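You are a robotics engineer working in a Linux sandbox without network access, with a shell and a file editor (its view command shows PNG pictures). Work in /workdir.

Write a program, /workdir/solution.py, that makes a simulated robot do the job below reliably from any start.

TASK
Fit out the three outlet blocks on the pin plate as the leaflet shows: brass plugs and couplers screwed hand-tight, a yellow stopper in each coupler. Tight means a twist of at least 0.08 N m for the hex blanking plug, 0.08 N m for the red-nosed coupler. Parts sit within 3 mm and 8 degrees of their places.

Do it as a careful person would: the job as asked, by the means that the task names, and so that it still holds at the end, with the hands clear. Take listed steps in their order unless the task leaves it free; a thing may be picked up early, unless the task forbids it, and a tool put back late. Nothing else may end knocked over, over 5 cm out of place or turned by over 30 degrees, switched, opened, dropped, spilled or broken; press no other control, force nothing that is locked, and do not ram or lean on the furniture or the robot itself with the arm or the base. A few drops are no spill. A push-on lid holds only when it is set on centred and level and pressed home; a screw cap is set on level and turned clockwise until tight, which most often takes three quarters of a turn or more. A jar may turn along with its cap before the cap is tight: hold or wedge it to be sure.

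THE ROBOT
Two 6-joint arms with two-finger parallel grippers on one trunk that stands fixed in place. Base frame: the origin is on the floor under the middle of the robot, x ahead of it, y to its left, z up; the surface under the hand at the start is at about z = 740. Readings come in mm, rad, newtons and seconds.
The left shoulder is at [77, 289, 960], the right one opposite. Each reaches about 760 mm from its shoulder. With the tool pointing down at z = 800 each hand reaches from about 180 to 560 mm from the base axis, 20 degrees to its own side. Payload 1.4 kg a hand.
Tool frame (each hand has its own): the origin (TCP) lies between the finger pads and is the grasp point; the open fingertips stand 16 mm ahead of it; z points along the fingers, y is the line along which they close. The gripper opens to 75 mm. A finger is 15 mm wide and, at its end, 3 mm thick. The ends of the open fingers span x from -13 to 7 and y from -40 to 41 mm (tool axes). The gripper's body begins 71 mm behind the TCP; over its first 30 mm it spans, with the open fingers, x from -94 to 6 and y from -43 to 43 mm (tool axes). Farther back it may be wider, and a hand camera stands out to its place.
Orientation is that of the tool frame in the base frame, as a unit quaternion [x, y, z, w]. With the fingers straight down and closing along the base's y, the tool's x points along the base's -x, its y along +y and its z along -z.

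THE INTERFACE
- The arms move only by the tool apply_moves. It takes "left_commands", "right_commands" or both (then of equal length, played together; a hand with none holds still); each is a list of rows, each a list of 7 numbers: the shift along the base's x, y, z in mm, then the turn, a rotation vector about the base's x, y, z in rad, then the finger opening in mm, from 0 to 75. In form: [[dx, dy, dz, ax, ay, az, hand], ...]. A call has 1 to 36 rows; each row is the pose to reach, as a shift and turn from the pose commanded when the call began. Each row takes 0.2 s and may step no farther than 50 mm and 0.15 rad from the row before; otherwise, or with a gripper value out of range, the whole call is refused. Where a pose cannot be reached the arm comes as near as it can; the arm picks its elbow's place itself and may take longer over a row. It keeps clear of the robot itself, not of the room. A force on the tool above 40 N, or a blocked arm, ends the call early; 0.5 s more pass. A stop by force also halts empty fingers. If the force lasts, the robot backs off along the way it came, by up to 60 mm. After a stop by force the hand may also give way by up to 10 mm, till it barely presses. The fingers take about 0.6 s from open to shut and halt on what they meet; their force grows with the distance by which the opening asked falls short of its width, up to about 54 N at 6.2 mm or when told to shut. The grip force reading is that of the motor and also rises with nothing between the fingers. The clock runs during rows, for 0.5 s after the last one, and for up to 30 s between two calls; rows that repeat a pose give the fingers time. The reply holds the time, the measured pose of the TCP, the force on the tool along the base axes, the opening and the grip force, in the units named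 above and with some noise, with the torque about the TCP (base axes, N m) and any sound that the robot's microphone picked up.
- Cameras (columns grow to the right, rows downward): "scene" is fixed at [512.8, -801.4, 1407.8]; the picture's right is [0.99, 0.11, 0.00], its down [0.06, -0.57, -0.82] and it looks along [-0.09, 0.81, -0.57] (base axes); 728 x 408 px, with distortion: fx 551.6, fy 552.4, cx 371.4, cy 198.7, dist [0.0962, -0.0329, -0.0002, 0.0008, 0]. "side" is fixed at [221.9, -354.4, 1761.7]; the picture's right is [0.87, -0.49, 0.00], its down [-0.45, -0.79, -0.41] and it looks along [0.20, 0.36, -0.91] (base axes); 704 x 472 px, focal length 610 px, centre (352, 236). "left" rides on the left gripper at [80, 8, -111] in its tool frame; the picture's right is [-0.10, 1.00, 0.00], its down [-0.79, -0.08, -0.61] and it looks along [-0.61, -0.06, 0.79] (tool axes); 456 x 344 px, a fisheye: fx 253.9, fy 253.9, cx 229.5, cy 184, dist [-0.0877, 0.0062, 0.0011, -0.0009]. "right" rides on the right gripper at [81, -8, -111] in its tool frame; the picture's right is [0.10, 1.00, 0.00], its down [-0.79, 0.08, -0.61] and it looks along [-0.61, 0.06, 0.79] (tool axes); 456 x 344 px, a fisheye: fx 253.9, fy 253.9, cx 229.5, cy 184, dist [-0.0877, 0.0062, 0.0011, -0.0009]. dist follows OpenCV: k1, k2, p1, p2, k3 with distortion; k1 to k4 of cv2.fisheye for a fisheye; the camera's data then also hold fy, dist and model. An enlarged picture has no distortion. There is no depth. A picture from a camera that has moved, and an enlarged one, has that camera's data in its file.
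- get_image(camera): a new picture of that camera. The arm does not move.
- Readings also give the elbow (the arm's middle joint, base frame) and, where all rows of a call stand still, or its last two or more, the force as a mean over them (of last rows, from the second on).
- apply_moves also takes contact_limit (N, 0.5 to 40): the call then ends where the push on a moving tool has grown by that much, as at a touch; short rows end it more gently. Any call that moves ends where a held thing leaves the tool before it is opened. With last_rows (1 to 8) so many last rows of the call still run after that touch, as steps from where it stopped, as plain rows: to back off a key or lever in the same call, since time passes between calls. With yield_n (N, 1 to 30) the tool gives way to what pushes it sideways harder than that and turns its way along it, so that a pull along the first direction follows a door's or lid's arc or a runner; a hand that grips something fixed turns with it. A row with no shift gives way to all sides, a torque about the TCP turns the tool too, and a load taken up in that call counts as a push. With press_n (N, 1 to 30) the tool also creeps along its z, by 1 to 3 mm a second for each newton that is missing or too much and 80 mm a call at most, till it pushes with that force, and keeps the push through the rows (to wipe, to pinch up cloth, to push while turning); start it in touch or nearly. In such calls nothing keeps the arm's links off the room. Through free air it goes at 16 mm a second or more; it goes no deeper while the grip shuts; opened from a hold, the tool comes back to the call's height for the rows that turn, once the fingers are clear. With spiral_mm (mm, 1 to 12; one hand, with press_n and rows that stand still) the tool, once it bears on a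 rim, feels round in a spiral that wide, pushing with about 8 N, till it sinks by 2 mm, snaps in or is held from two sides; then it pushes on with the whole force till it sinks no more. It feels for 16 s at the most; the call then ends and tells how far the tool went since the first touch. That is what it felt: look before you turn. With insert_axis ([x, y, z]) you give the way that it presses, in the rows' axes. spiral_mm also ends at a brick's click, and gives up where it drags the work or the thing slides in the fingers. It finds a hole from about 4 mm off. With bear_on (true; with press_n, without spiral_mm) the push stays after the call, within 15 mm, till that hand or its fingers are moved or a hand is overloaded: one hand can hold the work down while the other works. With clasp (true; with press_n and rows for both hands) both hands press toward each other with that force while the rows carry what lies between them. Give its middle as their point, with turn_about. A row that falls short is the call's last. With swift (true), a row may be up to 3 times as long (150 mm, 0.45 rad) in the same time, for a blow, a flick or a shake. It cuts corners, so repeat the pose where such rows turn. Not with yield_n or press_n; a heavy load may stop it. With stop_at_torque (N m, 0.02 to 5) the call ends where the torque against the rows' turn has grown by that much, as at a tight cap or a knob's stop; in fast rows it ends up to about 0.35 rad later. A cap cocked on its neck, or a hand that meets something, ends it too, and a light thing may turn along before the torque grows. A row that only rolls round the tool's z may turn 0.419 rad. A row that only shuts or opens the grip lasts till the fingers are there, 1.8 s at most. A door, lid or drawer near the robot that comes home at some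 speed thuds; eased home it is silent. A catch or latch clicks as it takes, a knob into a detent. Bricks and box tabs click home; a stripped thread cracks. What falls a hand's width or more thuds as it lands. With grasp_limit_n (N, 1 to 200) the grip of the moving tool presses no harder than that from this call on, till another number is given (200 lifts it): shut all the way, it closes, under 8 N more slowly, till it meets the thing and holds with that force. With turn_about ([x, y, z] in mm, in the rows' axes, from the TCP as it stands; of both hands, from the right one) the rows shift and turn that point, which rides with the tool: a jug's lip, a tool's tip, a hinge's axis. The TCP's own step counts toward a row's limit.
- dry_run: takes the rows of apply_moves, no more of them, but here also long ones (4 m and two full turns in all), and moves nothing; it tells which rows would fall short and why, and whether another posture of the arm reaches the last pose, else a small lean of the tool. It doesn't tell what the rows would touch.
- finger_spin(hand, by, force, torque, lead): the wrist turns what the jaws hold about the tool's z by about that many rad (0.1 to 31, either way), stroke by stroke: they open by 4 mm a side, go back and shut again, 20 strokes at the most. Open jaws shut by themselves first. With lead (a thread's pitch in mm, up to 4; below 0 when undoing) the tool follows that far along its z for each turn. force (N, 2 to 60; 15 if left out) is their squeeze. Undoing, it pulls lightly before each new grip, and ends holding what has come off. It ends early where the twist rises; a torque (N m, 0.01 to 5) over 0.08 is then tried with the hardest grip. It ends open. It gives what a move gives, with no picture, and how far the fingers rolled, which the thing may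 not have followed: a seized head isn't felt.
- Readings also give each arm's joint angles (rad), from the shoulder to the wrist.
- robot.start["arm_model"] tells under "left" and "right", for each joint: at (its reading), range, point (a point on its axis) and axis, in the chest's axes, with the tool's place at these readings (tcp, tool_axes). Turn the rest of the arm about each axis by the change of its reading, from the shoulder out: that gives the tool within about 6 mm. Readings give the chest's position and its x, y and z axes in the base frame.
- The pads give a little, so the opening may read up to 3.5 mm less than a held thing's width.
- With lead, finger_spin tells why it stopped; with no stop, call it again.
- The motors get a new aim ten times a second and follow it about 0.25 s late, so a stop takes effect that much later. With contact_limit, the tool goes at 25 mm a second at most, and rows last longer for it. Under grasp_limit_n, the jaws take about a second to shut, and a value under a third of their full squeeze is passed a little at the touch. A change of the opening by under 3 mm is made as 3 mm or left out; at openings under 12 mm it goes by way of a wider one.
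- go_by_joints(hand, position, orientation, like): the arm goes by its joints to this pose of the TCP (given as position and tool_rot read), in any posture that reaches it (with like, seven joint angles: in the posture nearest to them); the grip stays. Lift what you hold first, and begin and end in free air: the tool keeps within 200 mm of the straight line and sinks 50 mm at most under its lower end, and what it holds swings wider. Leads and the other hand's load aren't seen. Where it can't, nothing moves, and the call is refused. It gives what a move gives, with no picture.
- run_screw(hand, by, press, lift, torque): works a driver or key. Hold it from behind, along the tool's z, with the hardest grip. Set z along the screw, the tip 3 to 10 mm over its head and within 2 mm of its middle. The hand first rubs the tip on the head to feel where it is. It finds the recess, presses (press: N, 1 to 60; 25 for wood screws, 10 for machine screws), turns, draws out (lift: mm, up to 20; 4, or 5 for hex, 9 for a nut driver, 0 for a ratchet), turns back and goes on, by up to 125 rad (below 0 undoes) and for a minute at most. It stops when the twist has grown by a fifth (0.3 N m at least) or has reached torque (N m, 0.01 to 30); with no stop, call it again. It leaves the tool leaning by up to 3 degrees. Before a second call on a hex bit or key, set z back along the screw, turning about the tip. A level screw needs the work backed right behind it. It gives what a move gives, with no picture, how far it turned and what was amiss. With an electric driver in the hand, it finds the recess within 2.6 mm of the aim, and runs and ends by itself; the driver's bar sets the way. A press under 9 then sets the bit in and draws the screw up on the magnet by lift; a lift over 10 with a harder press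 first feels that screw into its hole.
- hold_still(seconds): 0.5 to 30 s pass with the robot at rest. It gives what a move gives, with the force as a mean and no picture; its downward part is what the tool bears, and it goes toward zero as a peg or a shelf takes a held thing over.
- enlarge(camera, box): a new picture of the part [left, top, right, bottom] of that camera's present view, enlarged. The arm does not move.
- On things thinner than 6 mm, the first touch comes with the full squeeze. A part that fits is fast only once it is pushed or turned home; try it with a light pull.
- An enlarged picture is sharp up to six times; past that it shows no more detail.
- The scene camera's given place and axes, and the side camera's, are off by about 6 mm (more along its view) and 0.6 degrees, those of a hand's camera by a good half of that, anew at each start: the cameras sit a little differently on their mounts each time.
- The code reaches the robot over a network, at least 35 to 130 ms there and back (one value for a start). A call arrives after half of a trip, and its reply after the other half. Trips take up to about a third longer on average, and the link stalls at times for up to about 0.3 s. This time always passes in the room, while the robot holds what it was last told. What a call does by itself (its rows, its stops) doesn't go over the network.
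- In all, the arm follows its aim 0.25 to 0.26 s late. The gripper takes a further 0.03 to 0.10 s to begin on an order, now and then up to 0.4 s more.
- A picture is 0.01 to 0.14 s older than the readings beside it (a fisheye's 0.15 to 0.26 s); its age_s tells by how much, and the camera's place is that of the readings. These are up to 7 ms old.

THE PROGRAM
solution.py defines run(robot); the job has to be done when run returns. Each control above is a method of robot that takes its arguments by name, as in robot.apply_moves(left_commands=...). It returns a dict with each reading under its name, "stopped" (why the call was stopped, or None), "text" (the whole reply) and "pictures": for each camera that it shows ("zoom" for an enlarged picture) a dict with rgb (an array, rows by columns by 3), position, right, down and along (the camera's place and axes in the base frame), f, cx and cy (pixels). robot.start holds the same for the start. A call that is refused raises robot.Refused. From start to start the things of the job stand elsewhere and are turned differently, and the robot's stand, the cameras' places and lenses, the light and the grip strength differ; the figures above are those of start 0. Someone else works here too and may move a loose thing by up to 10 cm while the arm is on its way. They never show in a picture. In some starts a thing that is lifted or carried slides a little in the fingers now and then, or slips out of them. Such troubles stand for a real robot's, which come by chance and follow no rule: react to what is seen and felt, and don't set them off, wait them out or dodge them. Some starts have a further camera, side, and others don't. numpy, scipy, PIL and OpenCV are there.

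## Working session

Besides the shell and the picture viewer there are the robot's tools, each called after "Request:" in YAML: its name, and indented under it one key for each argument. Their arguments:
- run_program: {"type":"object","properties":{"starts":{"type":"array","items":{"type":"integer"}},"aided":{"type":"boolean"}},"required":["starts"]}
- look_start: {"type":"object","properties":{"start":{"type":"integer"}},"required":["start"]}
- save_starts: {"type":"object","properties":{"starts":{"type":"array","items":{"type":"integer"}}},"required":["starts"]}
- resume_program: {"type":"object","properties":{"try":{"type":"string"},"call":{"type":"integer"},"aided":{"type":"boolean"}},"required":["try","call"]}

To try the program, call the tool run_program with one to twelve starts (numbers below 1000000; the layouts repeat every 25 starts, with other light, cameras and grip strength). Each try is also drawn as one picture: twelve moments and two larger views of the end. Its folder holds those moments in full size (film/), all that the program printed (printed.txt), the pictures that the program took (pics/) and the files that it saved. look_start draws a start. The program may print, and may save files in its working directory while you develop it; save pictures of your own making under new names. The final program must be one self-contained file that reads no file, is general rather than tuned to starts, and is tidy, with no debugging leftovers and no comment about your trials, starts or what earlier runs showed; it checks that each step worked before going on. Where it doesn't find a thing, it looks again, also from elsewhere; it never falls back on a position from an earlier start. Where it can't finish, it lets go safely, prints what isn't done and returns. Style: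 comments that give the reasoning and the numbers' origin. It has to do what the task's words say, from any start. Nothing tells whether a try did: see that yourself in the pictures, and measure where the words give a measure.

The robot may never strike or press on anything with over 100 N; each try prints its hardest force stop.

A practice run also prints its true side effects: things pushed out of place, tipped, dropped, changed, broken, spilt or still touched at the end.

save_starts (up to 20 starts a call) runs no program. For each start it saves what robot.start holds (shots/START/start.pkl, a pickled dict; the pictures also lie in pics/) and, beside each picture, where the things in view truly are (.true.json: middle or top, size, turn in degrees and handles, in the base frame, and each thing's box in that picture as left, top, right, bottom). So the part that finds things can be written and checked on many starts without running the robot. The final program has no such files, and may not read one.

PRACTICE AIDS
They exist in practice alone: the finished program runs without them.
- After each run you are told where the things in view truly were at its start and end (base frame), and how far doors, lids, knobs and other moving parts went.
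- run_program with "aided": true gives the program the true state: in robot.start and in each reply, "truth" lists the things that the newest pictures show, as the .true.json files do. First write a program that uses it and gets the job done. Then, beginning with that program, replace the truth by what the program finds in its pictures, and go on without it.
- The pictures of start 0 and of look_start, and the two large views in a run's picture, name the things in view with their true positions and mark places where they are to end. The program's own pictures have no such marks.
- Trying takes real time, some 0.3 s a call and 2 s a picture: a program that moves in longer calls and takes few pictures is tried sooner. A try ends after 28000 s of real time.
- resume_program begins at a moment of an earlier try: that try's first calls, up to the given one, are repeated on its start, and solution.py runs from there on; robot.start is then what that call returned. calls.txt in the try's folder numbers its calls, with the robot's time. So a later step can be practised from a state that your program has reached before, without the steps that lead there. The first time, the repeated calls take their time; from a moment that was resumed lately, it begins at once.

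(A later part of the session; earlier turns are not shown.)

Request:
run_program:
  starts: [25,35,41]
  aided: true

```text
start 25: the program crashed; ended at 12 s after 10 calls; force stops 0; side effects: none; picture: runs/024_start25/film.png
truly, at the start (base frame, mm): twin-port outlet block middle [468.0, 235.0, 765.0], turned 0.0 degrees; yellow dust stopper middle [225.0, -190.0, 749.0], turned -95.0 degrees; twin-port outlet block middle [468.0, 322.0, 765.0], turned 0.0 degrees; yellow dust stopper middle [310.0, -195.0, 761.0], turned -90.0 degrees; twin-port outlet block middle [267.0, 216.0, 765.0], turned 33.0 degrees; yellow dust stopper middle [310.0, -250.0, 761.0], turned -90.0 degrees; hex blanking plug middle [544.0, -7.0, 763.0], turned 80.0 degrees; red-nosed coupler middle [551.0, -169.0, 760.0], turned 86.0 degrees; hex blanking plug middle [532.0, -111.0, 763.0], turned 153.0 degrees; red-nosed coupler middle [480.0, -195.0, 777.0], turned -90.0 degrees; hex blanking plug middle [395.0, -250.0, 763.0], turned -90.0 degrees; red-nosed coupler middle [527.0, -251.0, 762.0], turned -11.0 degrees; outlet parts board middle [395.0, 35.0, 749.0], turned -90.0 degrees; pin plate middle [437.0, 35.0, 762.0], turned -90.0 degrees
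truly, at the end (base frame, mm): twin-port outlet block middle [468.0, 235.0, 765.0], turned 0.0 degrees; yellow dust stopper middle [225.0, -190.0, 749.0], turned -95.0 degrees; twin-port outlet block middle [468.0, 322.0, 765.0], turned 0.0 degrees; yellow dust stopper middle [310.0, -195.0, 761.0], turned -90.0 degrees; twin-port outlet block middle [267.0, 216.0, 765.0], turned 33.0 degrees; yellow dust stopper middle [310.0, -250.0, 761.0], turned -90.0 degrees; hex blanking plug middle [544.0, -7.0, 763.0], turned 80.0 degrees; red-nosed coupler middle [551.0, -169.0, 760.0], turned 86.0 degrees; hex blanking plug middle [532.0, -111.0, 763.0], turned 153.0 degrees; red-nosed coupler middle [480.0, -195.0, 777.0], turned -90.0 degrees; hex blanking plug middle [395.0, -250.0, 763.0], turned -90.0 degrees; red-nosed coupler middle [527.0, -251.0, 762.0], turned -11.0 degrees; outlet parts board middle [395.0, 35.0, 749.0], turned -90.0 degrees; pin plate middle [437.0, 35.0, 762.0], turned -90.0 degrees; outlet block leaflet middle [730.0, 13.0, 873.0], turned -83.0 degrees
Traceback (most recent call last):
  File "solution.py", line 1741, in run
    job.work()
    ~~~~~~~~^^
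  File "solution.py", line 1725, in work
    self.scene.find_leaflet(self.search(KINDS))
                            ~~~~~~~~~~~^^^^^^^
  File "solution.py", line 1458, in search
    arms, joints, eyes, shown = self.vantages(cells)
    ^^^^^^^^^^^^^^^^^^^^^^^^^
ValueError: not enough values to unpack (expected 4, got 0)

start 35: the program crashed; ended at 17 s after 13 calls; force stops 0; side effects: none; picture: runs/024_start35/film.png
truly, at the start (base frame, mm): twin-port outlet block middle [518.0, 335.0, 765.0], turned 0.0 degrees; yellow dust stopper middle [334.0, 2.0, 761.0], turned -55.0 degrees; twin-port outlet block middle [518.0, 422.0, 765.0], turned 0.0 degrees; yellow dust stopper middle [364.0, 42.0, 761.0], turned -130.0 degrees; twin-port outlet block middle [318.0, 296.0, 765.0], turned 116.0 degrees; yellow dust stopper middle [360.0, -150.0, 761.0], turned -90.0 degrees; hex blanking plug middle [613.0, -56.0, 751.0], turned -127.0 degrees; red-nosed coupler middle [630.0, 37.0, 749.0], turned 170.0 degrees; hex blanking plug middle [568.0, -17.0, 763.0], turned 83.0 degrees; red-nosed coupler middle [630.0, 89.0, 749.0], turned -156.0 degrees; hex blanking plug middle [255.0, -142.0, 751.0], turned 167.0 degrees; red-nosed coupler middle [627.0, -140.0, 749.0], turned 46.0 degrees; outlet parts board middle [445.0, 135.0, 749.0], turned -90.0 degrees; pin plate middle [487.0, 135.0, 762.0], turned -90.0 degrees
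truly, at the end (base frame, mm): twin-port outlet block middle [518.0, 335.0, 765.0], turned 0.0 degrees; yellow dust stopper middle [334.0, 2.0, 761.0], turned -55.0 degrees; twin-port outlet block middle [518.0, 422.0, 765.0], turned 0.0 degrees; yellow dust stopper middle [364.0, 42.0, 761.0], turned -130.0 degrees; twin-port outlet block middle [318.0, 296.0, 765.0], turned 116.0 degrees; yellow dust stopper middle [360.0, -150.0, 761.0], turned -90.0 degrees; hex blanking plug middle [613.0, -56.0, 751.0], turned -127.0 degrees; red-nosed coupler middle [630.0, 37.0, 749.0], turned 170.0 degrees; hex blanking plug middle [568.0, -17.0, 763.0], turned 83.0 degrees; red-nosed coupler middle [630.0, 89.0, 749.0], turned -156.0 degrees; hex blanking plug middle [255.0, -142.0, 751.0], turned 167.0 degrees; red-nosed coupler middle [627.0, -140.0, 749.0], turned 46.0 degrees; outlet parts board middle [445.0, 135.0, 749.0], turned -90.0 degrees; pin plate middle [487.0, 135.0, 762.0], turned -90.0 degrees
Traceback (most recent call last):
  File "solution.py", line 1741, in run
    job.work()
    ~~~~~~~~^^
  File "solution.py", line 1725, in work
    self.scene.find_leaflet(self.search(KINDS))
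                            ~~~~~~~~~~~^^^^^^^
  File "solution.py", line 1458, in search
    arms, joints, eyes, shown = self.vantages(cells)
    ^^^^^^^^^^^^^^^^^^^^^^^^^
ValueError: not enough values to unpack (expected 4, got 0)

start 41: the program crashed; ended at 14 s after 10 calls; force stops 0; side effects: none; picture: runs/024_start41/film.png
truly, at the start (base frame, mm): twin-port outlet block middle [418.0, 185.0, 765.0], turned 0.0 degrees; yellow dust stopper middle [175.0, -199.0, 749.0], turned 101.0 degrees; twin-port outlet block middle [418.0, 272.0, 765.0], turned 0.0 degrees; yellow dust stopper middle [266.0, -82.0, 761.0], turned 30.0 degrees; twin-port outlet block middle [190.0, 152.0, 764.0], turned 104.0 degrees; yellow dust stopper middle [260.0, -300.0, 761.0], turned -90.0 degrees; hex blanking plug middle [512.0, -144.0, 751.0], turned 123.0 degrees; red-nosed coupler middle [525.0, -62.0, 749.0], turned 16.0 degrees; hex blanking plug middle [345.0, -245.0, 763.0], turned -90.0 degrees; red-nosed coupler middle [482.0, -274.0, 762.0], turned -19.0 degrees; hex blanking plug middle [181.0, -352.0, 749.0], turned 96.0 degrees; red-nosed coupler middle [430.0, -300.0, 777.0], turned -90.0 degrees; outlet parts board middle [345.0, -15.0, 749.0], turned -90.0 degrees; pin plate middle [387.0, -15.0, 762.0], turned -90.0 degrees; outlet block leaflet middle [672.0, -36.0, 873.0], turned -90.0 degrees
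truly, at the end (base frame, mm): twin-port outlet block middle [418.0, 185.0, 765.0], turned 0.0 degrees; yellow dust stopper middle [175.0, -199.0, 749.0], turned 101.0 degrees; twin-port outlet block middle [418.0, 272.0, 765.0], turned 0.0 degrees; yellow dust stopper middle [266.0, -82.0, 761.0], turned 30.0 degrees; twin-port outlet block middle [190.0, 152.0, 764.0], turned 104.0 degrees; yellow dust stopper middle [260.0, -300.0, 761.0], turned -90.0 degrees; hex blanking plug middle [512.0, -144.0, 751.0], turned 123.0 degrees; red-nosed coupler middle [525.0, -62.0, 749.0], turned 16.0 degrees; hex blanking plug middle [345.0, -245.0, 763.0], turned -90.0 degrees; red-nosed coupler middle [482.0, -274.0, 762.0], turned -19.0 degrees; hex blanking plug middle [181.0, -352.0, 749.0], turned 96.0 degrees; red-nosed coupler middle [430.0, -300.0, 777.0], turned -90.0 degrees; outlet parts board middle [345.0, -15.0, 749.0], turned -90.0 degrees; pin plate middle [387.0, -15.0, 762.0], turned -90.0 degrees; outlet block leaflet middle [672.0, -36.0, 873.0], turned -90.0 degrees
Traceback (most recent call last):
  File "solution.py", line 1741, in run
    job.work()
    ~~~~~~~~^^
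  File "solution.py", line 1725, in work
    self.scene.find_leaflet(self.search(KINDS))
                            ~~~~~~~~~~~^^^^^^^
  File "solution.py", line 1458, in search
    arms, joints, eyes, shown = self.vantages(cells)
    ^^^^^^^^^^^^^^^^^^^^^^^^^
ValueError: not enough values to unpack (expected 4, got 0)
```

```bash
cd /workdir && ls dev dev/src && wc -l dev/src/* && cat dev/src/10_geometry* dev/src/20_pictures*
```

```text
dev:
a1.py
a10.py
a2.py
a3.py
a4.py
a5.py
a6.py
a7.py
a8.py
a9.py
all.py
b1.py
b2.py
b3.py
b4.py
b5.py
b6.py
b7.py
b8.py
b9.py
ba.py
build.py
c1.py
c2.py
e1.py
e10.py
e11.py
e12.py
e13.py
e2.py
e3.py
e4.py
e5.py
e6.py
e7.py
e8.py
e9.py
f1.py
g0.py
g1.py
g2.py
hooks.py
k.py
kin0.py
lathe.py
lib.py
m0.py
mont.py
p1.py
p2.py
p3.py
s1.py
src
src_old
t1.py
t2.py
tab.py
v0.py
xhelp.py
zv.py

dev/src:
10_geometry.py
20_pictures.py
30_bench.py
35_shapes.py
37_finding.py
40_arm.py
45_scene.py
50_planning.py
60_job.py
  161 dev/src/10_geometry.py
  228 dev/src/20_pictures.py
   82 dev/src/30_bench.py
  139 dev/src/35_shapes.py
  131 dev/src/37_finding.py
  267 dev/src/40_arm.py
  144 dev/src/45_scene.py
  180 dev/src/50_planning.py
  416 dev/src/60_job.py
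 1748 total
import cv2
import numpy as np
from scipy.spatial.transform import Rotation

# ---------------------------------------------------------------- geometry
# Lengths are in mm and angles in rad. Poses are 4x4 matrices; functions that take them also take stacks of them.

DEG = np.pi / 180
X, Y, Z = np.eye(3)


def unit(v):
    return v / (np.linalg.norm(v, axis=-1, keepdims=True) + 1e-12)


def rot(vector):
    vector = np.asarray(vector, float)
    if vector.ndim == 1:
        return cv2.Rodrigues(vector)[0]
    return Rotation.from_rotvec(vector.reshape(-1, 3)).as_matrix().reshape(vector.shape + (3,))


def rotvec(R):
    return Rotation.from_matrix(R).as_rotvec()


def pose(R=np.eye(3), p=(0, 0, 0)):
    R, p = np.asarray(R, float), np.asarray(p, float)
    T = np.zeros(np.broadcast_shapes(R.shape[:-2], p.shape[:-1]) + (4, 4))
    T[..., :3, :3], T[..., :3, 3], T[..., 3, 3] = R, p, 1
    return T


def inv(T):
    R = np.swapaxes(T[..., :3, :3], -1, -2)
    return pose(R, -(R @ T[..., :3, 3:])[..., 0])


def apply(T, points):
    return np.asarray(points, float) @ np.swapaxes(T[..., :3, :3], -1, -2) + (T[..., None, :3, 3] if T.ndim > 2 else T[:3, 3])


def shifted(T, by):
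    return pose(p=by) @ T


def turned(T, vector, about):
    """T turned by a rotation vector about a point."""
    R = rot(vector)
    return pose(R, about - R @ about) @ T


def placed(R, own, point):
    """The pose with the turn R that puts the body's point `own` on `point`."""
    return pose(R, point - R @ own)


def distance(a, b=0.0):
    return np.linalg.norm(a - b, axis=-1)


def ramp(value, low, high):
    return np.clip((value - low) / (high - low), 0, 1)


def lattice(*axes):
    return np.stack(np.meshgrid(*axes, indexing="ij"), -1).reshape(-1, len(axes)).astype(float)


def ring(angles):
    return np.stack([np.cos(angles), np.sin(angles), 0 * angles], -1)


def round_about(count):
    return np.arange(count) * 2 * np.pi / count


def step(x):
    """The small motion x = (shift, rotation vector) as a pose."""
    return pose(rot(x[3:]), x[:3])


def gap(A, B):
    """The x for which A @ step(x) = B."""
    D = inv(A) @ B
    return np.r_[D[:3, 3], rotvec(D[:3, :3])]


def blend(A, B, share):
    return A @ step(gap(A, B) * share)


def wrap(angle, period=2 * np.pi):
    return (angle + period / 2) % period - period / 2


def heading(v):
    return np.arctan2(v[..., 1], v[..., 0])


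def tool_turn(yaw, lean=0.0, cant=0.0):
    """Fingers down, pointing towards `yaw` by `lean` (the camera's side sinks), then canted about the tool's x."""
    yaw, lean, cant = (np.asarray(a, float)[..., None] for a in np.broadcast_arrays(yaw, lean, cant))
    return rot(yaw * Z) @ rot(-lean * Y) @ rot(cant * X) @ np.diag([-1.0, 1, -1])


def slopes(function, x, steps):
    """The value of a vector function and its Jacobian by differences."""
    value = function(x)
    return value, np.array([(function(x + d) - value) / d.sum() for d in np.diag(steps)]).T


class Trouble(Exception):
    """A step did not work."""


# ---------------------------------------------------------------- kinematics
# Link lengths as robot.start["arm_model"] gives them. The joint that the readings list third is fixed and left out.
# The elbow's lower limit is raised from the model's: at 0.24 rad the arm is straight.

SIDE = {"left": 1, "right": -1}
UPPER_ARM, FOREARM, FOREARM_KINK, WRIST_LINK = 264.0, np.hypot(60, 245), np.arctan2(60, 245), 74.0
WRIST_IN_TOOL = np.array([-44.0, 0, -166.3])
JOINT_LOW = np.array([-2.58, -1.53, 0.48, -1.53, 0.04, -2.05])
JOINT_HIGH = np.array([3.01, 2.05, 3.05, 1.53, 3.10, 2.05])


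def shoulder(side):
    return np.array([60.0, 300 * side, 960])


def forward(side, q):
    """The tool's pose at the joint angles q."""
    swing, sideways, roll = -side * q[..., :1], side * (np.pi / 2 - q[..., 4:5]), -side * q[..., 5:]
    angles, lengths = np.cumsum(q[..., 1:4], -1) - [0, FOREARM_KINK, 0], np.array([[UPPER_ARM], [FOREARM], [WRIST_LINK]])
    R = rot(swing * Z) @ rot(angles[..., 2:] * Y) @ rot(sideways * X) @ rot(roll * Z)
    wrist = shoulder(side) + ring(swing[..., 0]) * (20 + np.sin(angles) @ lengths) + Z * (np.cos(angles) @ lengths)
    return placed(R, WRIST_IN_TOOL, wrist)


def inverse(side, T):
    """Joint angles for tool poses, elbow up. Beyond reach, the elbow comes out under its limit."""
    x, z = T[..., :3, 0], T[..., :3, 2]
    wrist = T[..., :3, 3] + T[..., :3, :3] @ WRIST_IN_TOOL - shoulder(side)
    swing = heading(wrist)
    out = np.stack([np.cos(swing), np.sin(swing), 0 * swing], -1)
    pitch = np.arctan2((z * out).sum(-1), z[..., 2]) % (2 * np.pi)
    sideways = np.arccos(np.clip(-side * (z * np.cross(Z, out)).sum(-1), -1, 1))
    unrolled = out * np.cos(pitch)[..., None] - Z * np.sin(pitch)[..., None]
    roll = -side * np.arctan2((x * np.cross(z, unrolled)).sum(-1), (x * unrolled).sum(-1))
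    r = np.hypot(wrist[..., 0], wrist[..., 1]) - 20 - WRIST_LINK * np.sin(pitch)
    h = wrist[..., 2] - WRIST_LINK * np.cos(pitch)
    bend = np.arccos(np.clip((r * r + h * h - UPPER_ARM ** 2 - FOREARM ** 2) / (2 * UPPER_ARM * FOREARM), -1, 1))
    lift = np.arctan2(r, h) - np.arctan2(FOREARM * np.sin(bend), UPPER_ARM + FOREARM * np.cos(bend))
    elbow = bend + FOREARM_KINK
    return np.stack([-side * swing, lift, elbow, pitch - lift - elbow, sideways, roll], -1)


def joint_room(q):
    """How far the nearest joint is from its limit."""
    return np.minimum(q - JOINT_LOW, JOINT_HIGH - q).min(-1)


# ---------------------------------------------------------------- pictures and edge fitting
# Colours are handled as logarithms: the step between two materials is then the same under any exposure or cast.

STEEL, BRASS, RED, BLUE, YELLOW = range(5)
WAYS = 12  # of edges, over half a turn


def shade(rgb):
    return np.log(np.asarray(rgb, np.float32) + 8)


class Picture:
    """One picture of a hand camera, with the camera's pose `eye` in the frame in which things are sought."""

    RIM = 0.89  # the fisheye's image circle, in focal lengths

    def __init__(self, data, eye):
        self.rgb = np.ascontiguousarray(data["rgb"], np.uint8)
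        self.size = np.array(self.rgb.shape[1::-1])
        self.focal = np.array([data["f"], data.get("fy", data["f"])], float)
        self.centre = np.array([data["cx"], data["cy"]]) - 0.5  # given from a pixel's corner, used from its middle
        self.warp = np.r_[data["dist"][3::-1], 1] if data.get("model") == "fisheye" else None
        self.eye = eye
        self.shades = shade(cv2.GaussianBlur(self.rgb.astype(np.float32), (0, 0), 0.6))
        self.clear = np.ones(self.rgb.shape[:2], np.uint8)
        self.clear[[0, 1, -2, -1]] = self.clear[:, [0, 1, -2, -1]] = 0
        if self.warp is not None:
            self.clear[distance(self.grid(), self.centre) > self.RIM * self.focal[0]] = 0

    def pixels(self, points):
        """Where points, given in the camera's frame, show."""
        if self.warp is None:
            return points[..., :2] / np.maximum(points[..., 2:], 1e-2) * self.focal + self.centre
        aside = np.hypot(points[..., 0], points[..., 1]) + 1e-9
        angle = np.minimum(np.arctan2(aside, points[..., 2]), 1.5)
        return points[..., :2] * (angle * np.polyval(self.warp, angle ** 2) / aside)[..., None] * self.focal + self.centre

    def project(self, points):
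        return self.pixels((points - self.eye[:3, 3]) @ self.eye[:3, :3])

    def rays(self, pixels):
        flat = (np.asarray(pixels, float) - self.centre) / self.focal
        if self.warp is not None:
            angle = bent = np.linalg.norm(flat, axis=-1, keepdims=True) + 1e-9
            for _ in range(8):
                angle = bent / np.polyval(self.warp, angle ** 2)
            flat = flat * np.tan(angle) / bent
        return unit(np.concatenate([flat, np.ones_like(flat[..., :1])], -1)) @ self.eye[:3, :3].T

    def at_height(self, pixels, z):
        rays = self.rays(pixels)
        return self.eye[:3, 3] + rays * (z - self.eye[2, 3]) / np.minimum(rays[..., 2:], -1e-3)

    def scale(self, point):
        """Pixels per mm at a point."""
        return self.focal[0] / np.linalg.norm(point - self.eye[:3, 3])

    def hide(self, points):
        """Leaves out what the convex body with these points (camera's frame) covers."""
        pixels = np.clip(self.pixels(points[points[:, 2] > 5]), -3000, 3000).astype(np.int32)
        if len(pixels):
            cv2.fillConvexPoly(self.clear, cv2.convexHull(pixels), 0)

    def grid(self):
        return np.indices(self.clear.shape)[::-1].transpose(1, 2, 0)

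    def sees(self, pixels):
        return sample(self.clear, pixels, cv2.INTER_NEAREST, cv2.BORDER_CONSTANT) > 0

    def facing(self, point, radius, scale):
        """The surroundings of a point, redrawn at `scale` pixels per mm as if the camera looked straight at it."""
        sight = apply(inv(self.eye), point)
        turn = rot(unit(np.cross(Z, sight)) * np.arccos(unit(sight)[2]))
        half, focal = int(radius * scale), scale * distance(sight)
        v, u = np.indices((2 * half + 1, 2 * half + 1)) - half
        pixels = self.pixels(np.stack([u, v, np.full(u.shape, focal)], -1) @ turn.T)
        blur = 0.4 * self.focal[0] / focal
        rgb = sample(cv2.GaussianBlur(self.rgb, (0, 0), blur) if blur > 0.5 else self.rgb, pixels)
        patch = Picture({"rgb": rgb, "f": focal, "cx": half + 0.5, "cy": half + 0.5}, self.eye @ pose(turn))
        patch.clear &= self.sees(pixels)
        return patch

    def tints(self):
        """How much each pixel looks like steel, brass, red, blue and yellow.

        Wood, the nearest background, has 0.2 to 0.4 more red than green and 0.35 to 0.6 more green than blue.
        """
        redder, yellower = (self.shades[..., i] - self.shades[..., i + 1] for i in (0, 1))
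        warmth = redder + yellower
        red = ramp(redder - 0.5 * np.maximum(yellower, 0), 0.3, 0.6)
        blue = ramp(-warmth, 0.25, 0.6)
        yellow = ramp(yellower - 2 * np.maximum(redder - 0.3, 0), 0.8, 1.2)
        return np.array([ramp(warmth, 0.65, 0.3) * (1 - blue), ramp(warmth, 0.25, 0.5) * (1 - red) * (1 - 0.7 * yellow),
                         red, blue, yellow])

    def gradients(self):
        """The products xx, xy and yy of the shades' slopes."""
        dx, dy = (cv2.Sobel(self.shades, cv2.CV_32F, *order, scale=1 / 8) for order in ((1, 0), (0, 1)))
        return np.array([dx * dx, dx * dy, dy * dy]).sum(3) * cv2.erode(self.clear, None)

    def jumble(self, blur):
        """How strong the edges round each pixel are in their weakest direction: the grain of wood has but one."""
        xx, xy, yy = (cv2.GaussianBlur(product, (0, 0), blur) for product in self.gradients())
        return np.sqrt(np.maximum((xx + yy) / 2 - np.hypot((xx - yy) / 2, xy), 0))

    def streaks(self, slack):
        """How much an edge runs within `slack` pixels of each pixel, for each of the WAYS, less the mean over all ways:
        a jumble of edges then counts no more than none."""
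        xx, xy, yy = self.gradients()
        strength = ramp(np.sqrt(xx + yy), 0.02, 0.10)
        maps = []
        for c, s, _ in ring(round_about(WAYS) / 2).astype(np.float32):
            aligned = (c * c * xx + 2 * c * s * xy + s * s * yy) / (xx + yy + 1e-9)
            maps.append(cv2.GaussianBlur(cv2.dilate(strength * aligned ** 8, None, iterations=slack), (0, 0), 0.7))
        return np.array(maps) - np.mean(maps, 0)


def sample(image, pixels, method=cv2.INTER_LINEAR, border=cv2.BORDER_REPLICATE):
    flat = np.clip(pixels, -1e4, 1e4).astype(np.float32).reshape(-1, 2)
    padded = np.concatenate([flat, np.zeros((1024 - len(flat) % 1024, 2), np.float32)]).reshape(-1, 1024, 2)
    values = cv2.remap(image, padded, None, method, borderMode=border)
    return values.reshape(-1, *image.shape[2:])[:len(flat)].reshape(pixels.shape[:-1] + image.shape[2:])


# A model's edges are rows of: a point, the edge's direction, a direction that points outwards, and the step in
# shade from inside to outside. A step of zero stands for any step, as round a shiny thing.

def edges(points, along, outwards, colour_step=(0, 0, 0)):
    return np.concatenate(np.broadcast_arrays(np.atleast_2d(points), along, outwards, colour_step), -1).astype(float)


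def line_edges(a, b, outwards, spacing, colour_step=(0, 0, 0)):
    a, b = np.asarray(a, float), np.asarray(b, float)
    count = max(2, int(np.linalg.norm(b - a) / spacing))
    return edges(a + (b - a) * (np.arange(count)[:, None] + 0.5) / count, unit(b - a), outwards, colour_step)


def circle_edges(centre, radius, count, colour_step=(0, 0, 0)):
    outwards = ring(round_about(count))
    return edges(centre + radius * outwards, np.cross(Z, outwards), outwards, colour_step)


def moved_edges(T, rows):
    R = T[:3, :3].T
    return np.c_[apply(T, rows[:, :3]), rows[:, 3:6] @ R, rows[:, 6:9] @ R, rows[:, 9:]]


def across(picture, rows):
    """The pixels of edges given in the camera's frame, and their outward normals in the picture."""
    pixels = picture.pixels(rows[..., :3])
    along = picture.pixels(rows[..., :3] + 0.1 * rows[..., 3:6]) - pixels
    outwards = picture.pixels(rows[..., :3] + 0.1 * rows[..., 6:9]) - pixels
    normals = unit(along[..., ::-1] * [1, -1])
    return pixels, normals * np.where((normals * outwards).sum(-1, keepdims=True) < 0, -1, 1)


# Shadows change brightness alone, so it counts for a quarter of a change in hue.
HUE = np.eye(3, dtype=np.float32) - 0.25
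SHINY_STEP = 0.10  # the weakest step round a metal part that is well above the grain of wood and camera


def find_edges(picture, pixels, normals, colour_steps, reach):
    """Seeks each edge up to `reach` pixels along its normal. Gives which were found and how far off."""
    offsets = np.arange(-reach - 2, reach + 2.1, 0.5)
    lines = pixels[:, None] + offsets[:, None] * normals[:, None]
    shades = sample(picture.shades, lines)
    change = shades[:, 6:] - shades[:, :-6]
    wanted = colour_steps @ HUE
    size = np.linalg.norm(wanted, axis=1, keepdims=True)
    alike = ((change @ HUE) * unit(wanted)[:, None]).sum(2)
    coloured = np.minimum(alike / (size + 1e-6), 1.5) * (alike > 0.7 * np.linalg.norm(change @ HUE, axis=2))
    shiny = np.sqrt(np.linalg.norm(change, axis=2) / SHINY_STEP) * 0.22
    strength = np.where(size > 0, coloured, shiny) * picture.sees(lines[:, 3:-3])
    best = (strength * (1 - 0.3 * (offsets[3:-3] / reach) ** 2)).argmax(1)
    row = np.arange(len(best))
    found = (strength[row, best] > 0.22) & (best > 1) & (best < strength.shape[1] - 2)
    # The fine place is the centre of the slope in plain intensity; in the logarithm it lies to the dark side.
    near = np.clip(best[:, None] + np.arange(-1, 8), 0, len(offsets) - 1)
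    values = np.exp(shades[row[:, None], near])
    rise = values[:, -2:].mean(1) - values[:, :2].mean(1)
    weights = np.maximum((np.diff(values, axis=1) * rise[:, None]).sum(2), 0) ** 2 + 1e-9
    return found, ((offsets[near[:, :-1]] + 0.25) * weights).sum(1) / weights.sum(1)


class Fit:
    """Lays a model's edges on the pictures.

    `outline(eye)` gives the edges that show from a point in the model's frame. The model starts at the pose `guess`;
    the columns of `freedom` are the motions (see `step`) open to it, each of one standard deviation. `reaches` are
    the search widths in pixels, from coarse to fine. The result is `pose`, its `spread` (a covariance), and the `count`
    and `share` of the edges in view that lie on one in the picture.
    """

    def __init__(self, pictures, outline, guess, freedom, reaches, noise=0.5):
        u = np.zeros(freedom.shape[1])
        for reach in reaches:
            self.pose = guess @ step(freedom @ u)
            matches, in_view = [], 0
            for picture in pictures:
                seen_from = inv(picture.eye) @ self.pose
                rows = outline(inv(seen_from)[:3, 3])
                pixels, normals = across(picture, moved_edges(seen_from, rows))
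                visible = picture.sees(pixels) & (apply(seen_from, rows[:, :3])[:, 2] > 20)
                rows, pixels, normals = rows[visible], pixels[visible], normals[visible]
                found, offsets = find_edges(picture, pixels, normals, rows[:, 9:], reach)
                matches.append((picture, inv(picture.eye) @ guess, rows[found, :3],
                                (pixels + offsets[:, None] * normals)[found], normals[found]))
                in_view += len(rows)

            def misses(u):
                motion = step(freedom @ u)
                return np.concatenate([((picture.pixels(apply(T @ motion, points)) - targets) * normals).sum(1)
                                       for picture, T, points, targets, normals in matches])

            miss, J = slopes(misses, u, np.full(len(u), 1e-3))
            sigma, change = max(noise, (reach - 1.5) / 3), np.zeros(len(u))
            for width in (2 * sigma, 1.4 * sigma, sigma, sigma, sigma, sigma):
                weights = 1 / (1 + ((miss + J @ change) / width) ** 2) ** 2 / width ** 2
                information = J.T @ (J * weights[:, None]) + np.eye(len(u))
                change = -np.linalg.solve(information, J.T @ (weights * miss) + u)
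            u, miss = u + change, miss + J @ change
        self.pose = guess @ step(freedom @ u)
        self.spread = freedom @ np.linalg.solve(information, freedom.T)
        self.surprise = np.linalg.norm(u)
        self.count = int((np.abs(miss) < 2 * noise).sum())
        self.share = self.count / max(in_view, 1)
```

```bash
cd /workdir && cat dev/src/30_bench* dev/src/35_shapes* dev/src/37_finding*
```

```text
# ---------------------------------------------------------------- the bench
# All work is done in the board's frame: the origin is under the middle of the green board, x points from the plate's
# yellow stripe across the plate, z is the height over the floor. The sizes were measured in enlarged pictures.

TABLE_TOP, BOARD_TOP, RACK_TOP, PLATE_TOP = 740.0, 752.0, 758.0, 764.0
BOARD = (-150, 150, -330, 330)  # x from, x to, y from, y to
RACK = (-115, 115, -310, -150)
PLATE = (-13.3, 96.7, -135, 135)
STRIPE = (-11.1, -2.1, -130, 130)
RACK_HOLES = [(np.array([x, y, RACK_TOP]), radius) for x, radius in ((-85, 6.3), (0, 8.75), (85, 8.5))
              for y in (-175, -230, -285)]
SEATS = [pose(p=(49.9, y, PLATE_TOP - 0.5)) for y in (-85, 0, 85)]  # where the blocks go: between the two pins of a pair

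GREEN, WOOD, PALE_WOOD, SLATE, PAINT, METAL, HOLLOW = shade(
    [[135, 148, 118], [205, 155, 90], [225, 185, 125], [72, 78, 84], [235, 195, 50], [200, 195, 185], [45, 42, 38]])


def within(points, extent, inset=0.0):
    x, y = points[..., 0], points[..., 1]
    return (extent[0] + inset < x) & (x < extent[1] - inset) & (extent[2] + inset < y) & (y < extent[3] - inset)


def ground(points, inset=0.0):
    """The bench's height under points. `inset` draws its steps back."""
    on_rack = within(points, RACK, inset)
    if on_rack.any():
        on_rack &= np.all([distance(points[..., :2], centre[:2]) > radius + inset for centre, radius in RACK_HOLES], 0)
    return np.select([within(points, PLATE, inset), on_rack, within(points, BOARD, inset)],
                     [PLATE_TOP, RACK_TOP, BOARD_TOP], TABLE_TOP)


def slab_edges(extent, low, high, eye, spacing, colour_step, rounding=(0, 0)):
    """A slab's outline: the lower edge of the sides that face the eye, else the upper. Rounding draws them in."""
    x0, x1, y0, y1 = extent
    corners = np.array([[x0, y0, 0], [x1, y0, 0], [x1, y1, 0], [x0, y1, 0]], float)
    rows = []
    for a, b in zip(corners, np.roll(corners, -1, 0)):
        outwards = np.cross(unit(b - a), Z)
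        z, inset = (low, rounding[0]) if (eye - a) @ outwards > 0 else (high, rounding[1])
        side = line_edges(a + z * Z, b + z * Z, outwards, spacing, colour_step)
        normal = unit(np.cross(b - a, eye - side[0, :3]))
        side[:, :3] -= inset * normal * np.sign(normal @ outwards)
        rows.append(side)
    return np.concatenate(rows)


def bench_edges(eye):
    rows = [slab_edges(BOARD, TABLE_TOP, BOARD_TOP, eye, 8, WOOD - GREEN),
            slab_edges(RACK, BOARD_TOP, RACK_TOP, eye, 6, GREEN - PALE_WOOD, (0.5, -0.2)),
            slab_edges(PLATE, BOARD_TOP, PLATE_TOP, eye, 5, GREEN - SLATE, (1.2, 0.45)),
            slab_edges(STRIPE, PLATE_TOP + 0.2, PLATE_TOP + 0.2, eye, 4, SLATE - PAINT)]
    for centre, radius in RACK_HOLES:
        # Only the near rim of a hole borders on the green below it; the far one borders on its wall.
        rim = circle_edges(centre, radius, 14, PALE_WOOD - GREEN + 0.5)
        rows.append(rim[rim[:, 6:9] @ unit(eye - centre) > 0])
    return np.concatenate(rows)


def yellowness(shades):
    return np.minimum(shades[..., 0], shades[..., 1]) - shades[..., 2]


def board_guesses(picture):
    """Poses of the board, in the picture's frame, that put its stripe on a long yellow streak with slate beside it."""
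    blur = cv2.GaussianBlur(picture.shades, (0, 0), 6)
    streaks = (yellowness(picture.shades) > yellowness(blur) + 0.25) & (picture.clear > 0)
    count, labels, stats, _ = cv2.connectedComponentsWithStats(streaks.astype(np.uint8))
    for label in 1 + np.argsort(-stats[1:, cv2.CC_STAT_AREA])[:4]:
        points = picture.at_height(np.argwhere(labels == label)[:, ::-1], PLATE_TOP)
        middle = points.mean(0)
        along = np.linalg.svd(points - middle, full_matrices=False)[2][0]
        length = np.ptp(points @ along)
        if not 80 < length < 340:
            continue
        middle = middle + along * (np.max((points - middle) @ along) - length / 2)
        inwards = min((np.cross(along, Z), np.cross(Z, along)),
                      key=lambda way: np.median(sample(picture.shades, picture.project(points + 25 * way))))
        spare = max(0, STRIPE[3] - length / 2)
        for slide in np.unique([-spare, 0, spare]):
            yield pose(rot(heading(inwards) * Z), (middle + slide * along) * [1, 1, 0]) @ pose(p=-np.mean(STRIPE[:2]) * X)


# ---------------------------------------------------------------- the kinds of things
# A thing's frame has its origin in the middle of the underside and z up as it is fitted. The sizes were measured in
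# enlarged pictures.

RED_STEP = np.array([-0.1, 1.0, 0.8])  # in shade, from the red plastic to wood, green, metal or the dark fingers


class Turned:
    """A turned part. Rows of `profile` hold a height, a radius and the tint from there on, from the bottom's middle
    to the top's; `flats` (height from, height to, width) mills a hexagon on it.

    `tint` is the colour that gives it away, `anchor` the height of that, and `sure` the likeness (see `likeness`) that
    tells it from other things. It is gripped at the height `pinch` with `squeeze` N and weighs `weight` N. Let go at a
    tilt of up to `steady`, about half of that at which it tips over, it settles.
    """

    def __init__(self, name, profile, tint, anchor, sure, pinch, squeeze, weight, steady, flats=(0, 0, 0)):
        self.name, self.tint, self.anchor, self.sure, self.flats = name, tint, anchor * Z, sure, flats
        self.pinch, self.squeeze, self.weight, self.steady = pinch * Z, squeeze, weight, steady
        heights, radii, tints = np.array(profile, float).T
        self.length, self.radius = heights.max(), radii.max()
        self.width, self.centre = flats[2] or 2 * self.radius, self.length / 2 * Z
        self.size = np.hypot(self.length / 2, self.radius)
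        self.core = np.linspace(self.radius, self.length - self.radius, 5)[:, None] * Z
        self.section = np.zeros((int(10 * self.length) + 21, int(10 * self.radius) + 11), np.uint8)  # 0.1 mm a pixel
        cv2.fillPoly(self.section, [np.round(10 * np.c_[radii, heights + 1]).astype(np.int32)], 1)
        self.section = cv2.erode(self.section, np.ones((5, 5), np.uint8))

        angles = round_about(48)
        mesh = np.minimum(radii[:, None], self.milled(heights[:, None], angles))[..., None] * ring(angles)
        mesh += heights[:, None, None] * Z
        around, up = np.roll(mesh, -1, 1) - mesh, np.diff(mesh, axis=0)
        normals = unit(np.cross(around[:-1] + around[1:], up))
        tints = np.broadcast_to(tints[:-1, None, None], normals.shape)
        # Every edge of the mesh: a point, its direction, and the normals, tints and inward ways of its two faces.
        rings = [mesh[1:-1] + around[1:-1] / 2, unit(around[1:-1]), normals[:-1], normals[1:],
                 tints[:-1], tints[1:], -unit(up[:-1]), unit(up[1:])]
        rows, marks = [np.concatenate(rings, -1).reshape(-1, 24)], []
        for i, span in enumerate(distance(up[:, 0])):
            count = int(span / 1.2) if heights[i] != heights[i + 1] else 0
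            for share in (np.arange(count) + 0.5) / max(count, 1):
                rows.append(np.concatenate([mesh[i] + share * up[i], unit(up[i]), np.roll(normals[i], 1, 0), normals[i],
                                            tints[i], tints[i], -unit(np.roll(around[i], 1, 0)), unit(around[i])], -1))
            count = round(span / 3.5)
            for share in (np.arange(count) + 0.5) / max(count, 1):
                marks.append(np.concatenate([mesh[i] + share * up[i], normals[i], tints[i, :, :1]], -1)[1::3])
        self.mesh = np.concatenate(rows).reshape(-1, 8, 3).transpose(1, 0, 2)
        self.skin = np.concatenate(marks)
        self.hull = np.concatenate([mesh[1:-1, ::4].reshape(-1, 3), self.skin[:, :3]])

    def milled(self, heights, angles):
        low, high, width = self.flats
        return np.where((low < heights) & (heights <= high), width / 2 / np.cos(wrap(angles, np.pi / 3)), np.inf)

    def hides(self, points, eye):
        ray = points[:, None] + unit(eye - points)[:, None] * np.geomspace(0.5, 30, 12)[:, None]
        radii, heights = distance(ray[..., :2]), ray[..., 2]
        solid = sample(self.section, 10 * np.stack([radii, heights + 1], -1), cv2.INTER_NEAREST, cv2.BORDER_CONSTANT)
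        return ((solid > 0) & (radii < self.milled(heights, heading(ray)) - 0.2)).any(1)

    def outline(self, eye):
        points, along, normal_a, normal_b, tint_a, tint_b, into_a, into_b = self.mesh
        a, b = (normal_a * (eye - points)).sum(1) > 0, (normal_b * (eye - points)).sum(1) > 0
        red_a, red_b = tint_a[:, 0] == RED, tint_b[:, 0] == RED
        # A bend shows as a change of light or of what is mirrored, but hardly on the dark red plastic.
        bend = ~red_a & ~red_b & ((normal_a * normal_b).sum(1) < 0.85)
        shown = np.flatnonzero((a != b) | (a & b & (bend | (tint_a[:, 0] != tint_b[:, 0]))))
        shown = shown[~self.hides(points[shown], eye)]
        from_a = (a & ~(b & red_b))[shown, None]
        return np.c_[points[shown], along[shown], -np.where(from_a, into_a[shown], into_b[shown]),
                     np.where(from_a, red_a[shown, None], red_b[shown, None]) * RED_STEP]

    def marks(self, eye):
        """Points of the surface that show from `eye`, and their tints."""
        facing = (self.skin[:, 3:6] * unit(eye - self.skin[:, :3])).sum(1)
        skin = self.skin[facing > np.where(self.skin[:, 6] == BLUE, 0.75, 0.25)]  # at a slant the thread's glint hides the blue
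        skin = skin[~self.hides(skin[:, :3], eye)]
        return skin[:, :3], skin[:, 6].astype(int)

    def postures(self, count):
        """The turns in which it can rest: upright, on its head, and lying in `count` directions."""
        standing = rot(np.arange(0, 60, 15 if self.flats[2] else 60)[:, None] * DEG * Z)
        return [*standing, *(standing @ rot(np.pi * X)), *(rot(round_about(count)[:, None] * Z) @ rot(np.pi / 2 * Y))]


PLUG = Turned("plug", [(0, 0, BRASS), (0, 6.65, BRASS), (1.1, 8.17, BRASS), (3.1, 8.17, BLUE), (7, 8.17, BRASS),
                       (10.4, 8.17, BRASS), (10.41, 9.25, BRASS), (11.3, 11, BRASS), (21, 11, BRASS), (22, 9.25, BRASS),
                       (22, 0, BRASS)], flats=(10.4, 22, 19),
              tint=BRASS, anchor=12, sure=0.2, pinch=18, squeeze=25, weight=0.4, steady=15 * DEG)
COUPLER = Turned("coupler", [(24, 0, STEEL), (24, 3.5, STEEL), (0, 3.5, STEEL), (0, 7.4, STEEL), (1, 7.88, STEEL),
                             (9.3, 7.88, STEEL), (10.1, 9.27, STEEL), (20.2, 9.27, STEEL), (21.5, 8.63, STEEL),
                             (24.3, 8.63, STEEL), (24.3, 9.93, STEEL), (46.9, 9.93, RED), (49, 9.85, RED), (50.2, 9.07, RED),
                             (50.2, 6.25, RED), (46.9, 5.9, STEEL), (26, 5.9, STEEL), (26, 0, STEEL)],
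                 tint=RED, anchor=49, sure=0.22, pinch=36, squeeze=60, weight=0.6, steady=4 * DEG)
STOPPER = Turned("stopper", [(0, 0, YELLOW), (0, 4.9, YELLOW), (0.55, 5.5, YELLOW), (8, 5.5, YELLOW), (8, 9, YELLOW),
                             (18, 9, YELLOW), (19, 8, YELLOW), (19, 0, YELLOW)],
                 tint=YELLOW, anchor=13, sure=0.35, pinch=16.5, squeeze=20, weight=0.0, steady=10 * DEG)


class Block:
    """An outlet block: its inlet points to -x."""

    HALF, HEIGHT = np.array([38.5, 25.64]), 26.0
    PORTS = np.array([[-20.1, 0, HEIGHT], [20.1, 0, HEIGHT]])
    HOLES = lattice([-31.75, 31.75], [-19.08, 19.08], [HEIGHT])
    name, tint, width, length, radius, size = "block", BLUE, 2 * HALF[1], HEIGHT, HALF[1], 56
    sure, squeeze, weight, steady = 0.45, 60, 2.6, 3 * DEG
    core = lattice(np.arange(-42, 20, 10), [0], [13])
    anchor, centre, pinch = np.array([-61.0, 0, 16]), np.array([-12.0, 0, 13]), np.array([-3.0, 0, 11])

    def __init__(self):
        self.collar = ring(round_about(16)) @ rot(np.pi / 2 * Y).T
        self.hull = np.concatenate([lattice(np.linspace(-1, 1, 9), np.linspace(-1, 1, 7), [0, 1]) * [*self.HALF, self.HEIGHT],
                                    *(11 * self.collar + [x, 0, 13] for x in (-50, -62.5))])

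    def outline(self, eye):
        """The chamfers mirror one thing or another, so only the holes' far sides and the far edges are used."""
        (x, y), top = self.HALF, self.HEIGHT
        rows = [circle_edges(hole, 2.5, 16, METAL - HOLLOW) for hole in self.HOLES]
        for port in self.PORTS:
            bore = circle_edges(port - 1.1 * Z, 7.77, 40, METAL - HOLLOW)
            rows.append(bore[bore[:, 6:9] @ unit(eye - port) < 0.6])
        box = slab_edges((-x, x, -y, y), top - 0.5, top - 0.5, eye, 2, np.zeros(3))
        rows.append(box[((eye - box[:, :3]) * box[:, 6:9]).sum(1) < -3])
        return np.concatenate(rows)

    def marks(self, eye):
        collar = 10 * self.collar[self.collar @ unit(eye - self.anchor) > 0.1] + [-61, 0, 13]
        top = lattice([-22, 0, 22], [-18, 18], [self.HEIGHT])
        return np.r_[collar, top], np.r_[[BLUE] * len(collar), [STEEL] * len(top)].astype(int)

    def postures(self, count):
        return list(rot(round_about(count)[:, None] * Z))


BLOCK = Block()
KINDS = (BLOCK, PLUG, COUPLER, STOPPER)  # in the leaflet's order


# ---------------------------------------------------------------- finding things

COARSE, FINE = 1.5, 3.0  # pixels per mm at which things are sought and judged
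TINT_WEIGHTS = np.array([0.10, 0.10, 0.15, 0.15, 0.15])


def template(patch, kind, T):
    """What a thing at T should show in a patch: for each point its cue (see `cues`), its pixel and its weight."""
    seen_from = inv(patch.eye) @ T
    eye = inv(seen_from)[:3, 3]
    pixels, normals = across(patch, moved_edges(seen_from, kind.outline(eye)))
    ways = np.round(heading(normals) * WAYS / np.pi).astype(int) % WAYS
    points, tints = kind.marks(eye)
    marks = patch.pixels(apply(seen_from, points))
    edge_weights, mark_weights = patch.sees(pixels), patch.sees(marks)
    edge_weights = edge_weights / max(edge_weights.sum(), 0.6 * len(pixels))
    mark_weights = mark_weights * (TINT_WEIGHTS / np.maximum(np.bincount(tints, mark_weights, 5), 5))[tints]
    return np.r_[ways, WAYS + tints], np.r_[pixels, marks], np.r_[edge_weights, mark_weights].astype(np.float32)


def cues(patch, slack):
    """Maps of edges and tints. A tint that is missing counts against a thing."""
    tints = [cv2.GaussianBlur(cv2.dilate(tint, None, iterations=slack), (0, 0), 0.7) for tint in patch.tints()]
    return np.concatenate([patch.streaks(slack), 2 * np.array(tints) - 1 - (np.arange(5) <= BRASS)[:, None, None]], dtype=np.float32)


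def slide(picture, kind, guesses, reach):
    """Slides the template of each guessed pose over the picture by up to `reach` mm. Gives (score, pose), best first."""
    centres = np.array([apply(T, kind.centre) for T in guesses])
    patch = picture.facing(centres.mean(0), distance(centres, centres.mean(0)).max() + kind.size + reach + 4, COARSE)
    steps = int(reach * COARSE)
    windows = np.lib.stride_tricks.sliding_window_view(cues(patch, 1), (2 * steps + 1,) * 2, (1, 2))
    results = []
    for T, centre in zip(guesses, centres):
        cue, pixels, weights = template(patch, kind, T)
        u, v = np.clip(np.round(pixels).astype(int) - steps, 0, windows.shape[1] - 1).T
        scores = np.tensordot(weights, windows[cue, v, u], 1)
        shift = np.array(np.unravel_index(scores.argmax(), scores.shape)[::-1]) - steps
        results.append((scores.max(), shifted(T, patch.eye[:3, :2] @ shift / patch.scale(centre))))
    return sorted(results, key=lambda result: -result[0])


def likeness(picture, kind, T):
    """How well a thing at T explains the picture."""
    patch = picture.facing(apply(T, kind.centre), kind.size + 3, FINE)
    cue, pixels, weights = template(patch, kind, T)
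    u, v = np.clip(np.round(pixels).astype(int), 0, patch.size - 1).T
    return float(weights @ cues(patch, 1)[cue, v, u])


def refine(picture, kind, T, shifts, turns):
    """Fits the edges of a thing near T. It may shift by about these vectors and turn by these about its centre."""
    shifts, turns = np.array(shifts) @ T[:3, :3], np.array(turns) @ T[:3, :3]
    freedom = np.r_[np.c_[shifts, 0 * shifts], np.c_[np.cross(kind.centre, turns), turns]].T
    patch = picture.facing(apply(T, kind.centre), kind.size + 8, 4)
    return Fit([patch], kind.outline, T, freedom, (6, 4, 3, 3)).pose


def track(picture, kind, T, reach, turns):
    """The best template within `reach` mm of T and about three times these turns from it."""
    for share in (2, 1):
        vectors = share * lattice(*[(0, -1, 1)] * len(turns)) @ np.array(turns)
        T = slide(picture, kind, [turned(T, vector, apply(T, kind.centre)) for vector in vectors], reach)[0][1]
        reach = 3
    return T


def settle(kind, T, sight):
    """Moves a thing along the line of sight, which is where a picture leaves it in doubt, till it rests on the bench."""
    slides = np.arange(-24, 24, 0.4)
    points = apply(T, kind.hull) + slides[:, None, None] * sight
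    gaps = (points[..., 2] - ground(points, 3.5)).min(1)
    return shifted(T, slides[(gaps ** 2 + (slides / 4) ** 2).argmin()] * sight)


def downhill(kind, T):
    """The way down a step of the bench that a long thing at T may lean over, else zero."""
    ways = ring(round_about(16))
    heights = ground(apply(T, kind.centre) + 0.8 * kind.size * ways)
    return unit((heights.mean() - heights) @ ways) * (np.ptp(heights) > 4 and kind.size > max(20, kind.length * abs(T[2, 2])))


def follow_up(picture, kind, T, reach):
    """The likeness and the pose of a thing that rests on the bench within `reach` mm of T, and turned much like it."""
    sight = unit(apply(T, kind.centre) - picture.eye[:3, 3])
    leaning = bool(0.1 < abs(T[2, 2]) < 0.99)  # then at any angle; else it is level
    tilt = 0.06 if leaning else 0.025
    T = track(picture, kind, T, reach, [1.2 / kind.size * Z] + leaning * [0.05 * unit(np.cross(Z, T[:3, 2]))])
    T = settle(kind, refine(picture, kind, T, [X, Y, Z, 8 * sight], [tilt * X, tilt * Y, 0.1 * Z]), sight)
    T = refine(picture, kind, T, [X, Y, Z], [tilt * X / 2, tilt * Y / 2, 0.05 * Z])
    return likeness(picture, kind, T), T


def identify(picture, kind, pixel):
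    """The likeness and the pose of the best thing of this kind whose anchor shows near a pixel."""
    sight, level = picture.rays(pixel), ground(picture.at_height(pixel, BOARD_TOP + 10))

    def resting(R):
        return placed(R, kind.anchor, picture.at_height(pixel, level - ((kind.hull - kind.anchor) @ R[2]).min()))

    guesses = [resting(R) for R in kind.postures(12 * round(kind.size / 8))]
    for T in guesses[:]:
        down = downhill(kind, T)
        if down.any():
            guesses += [resting(rot(np.cross(Z, down) * tilt) @ T[:3, :3]) for tilt in (15 * DEG, 29 * DEG)]
    tried, results = [], []
    for score, T in (ranking := slide(picture, kind, guesses, 11)):
        if len(tried) < 5 and score > ranking[0][0] - 0.15 and all(distance(T[:3, :3].ravel(), R.ravel()) > 0.3 for R in tried):
            tried.append(T[:3, :3])
            results.append(follow_up(picture, kind, T, 4))
    return max(results, key=lambda result: result[0])


def peaks(strength, least):
    """The pixels of a map's summits, the highest first."""
    v, u = np.nonzero((strength == cv2.dilate(strength, np.ones((15, 15)))) & (strength > least))
    return np.c_[u, v][np.argsort(-strength[v, u])]


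def recognise(picture, kind, point):
    """The likeness and the pose of the best thing of this kind that has some part near a point."""
    pixel = picture.project(point)
    if kind is not PLUG:  # whose brass is the colour of wood
        patch = picture.facing(point, kind.size + 12, FINE)
        tinted = cv2.GaussianBlur(patch.tints()[kind.tint] * patch.clear, (0, 0), 4 * FINE)
        if tinted.max() < 0.04:
            return -1, None
        pixel = picture.project(patch.at_height(peaks(tinted, 0)[0], point[2]))
    return identify(picture, kind, pixel)
```

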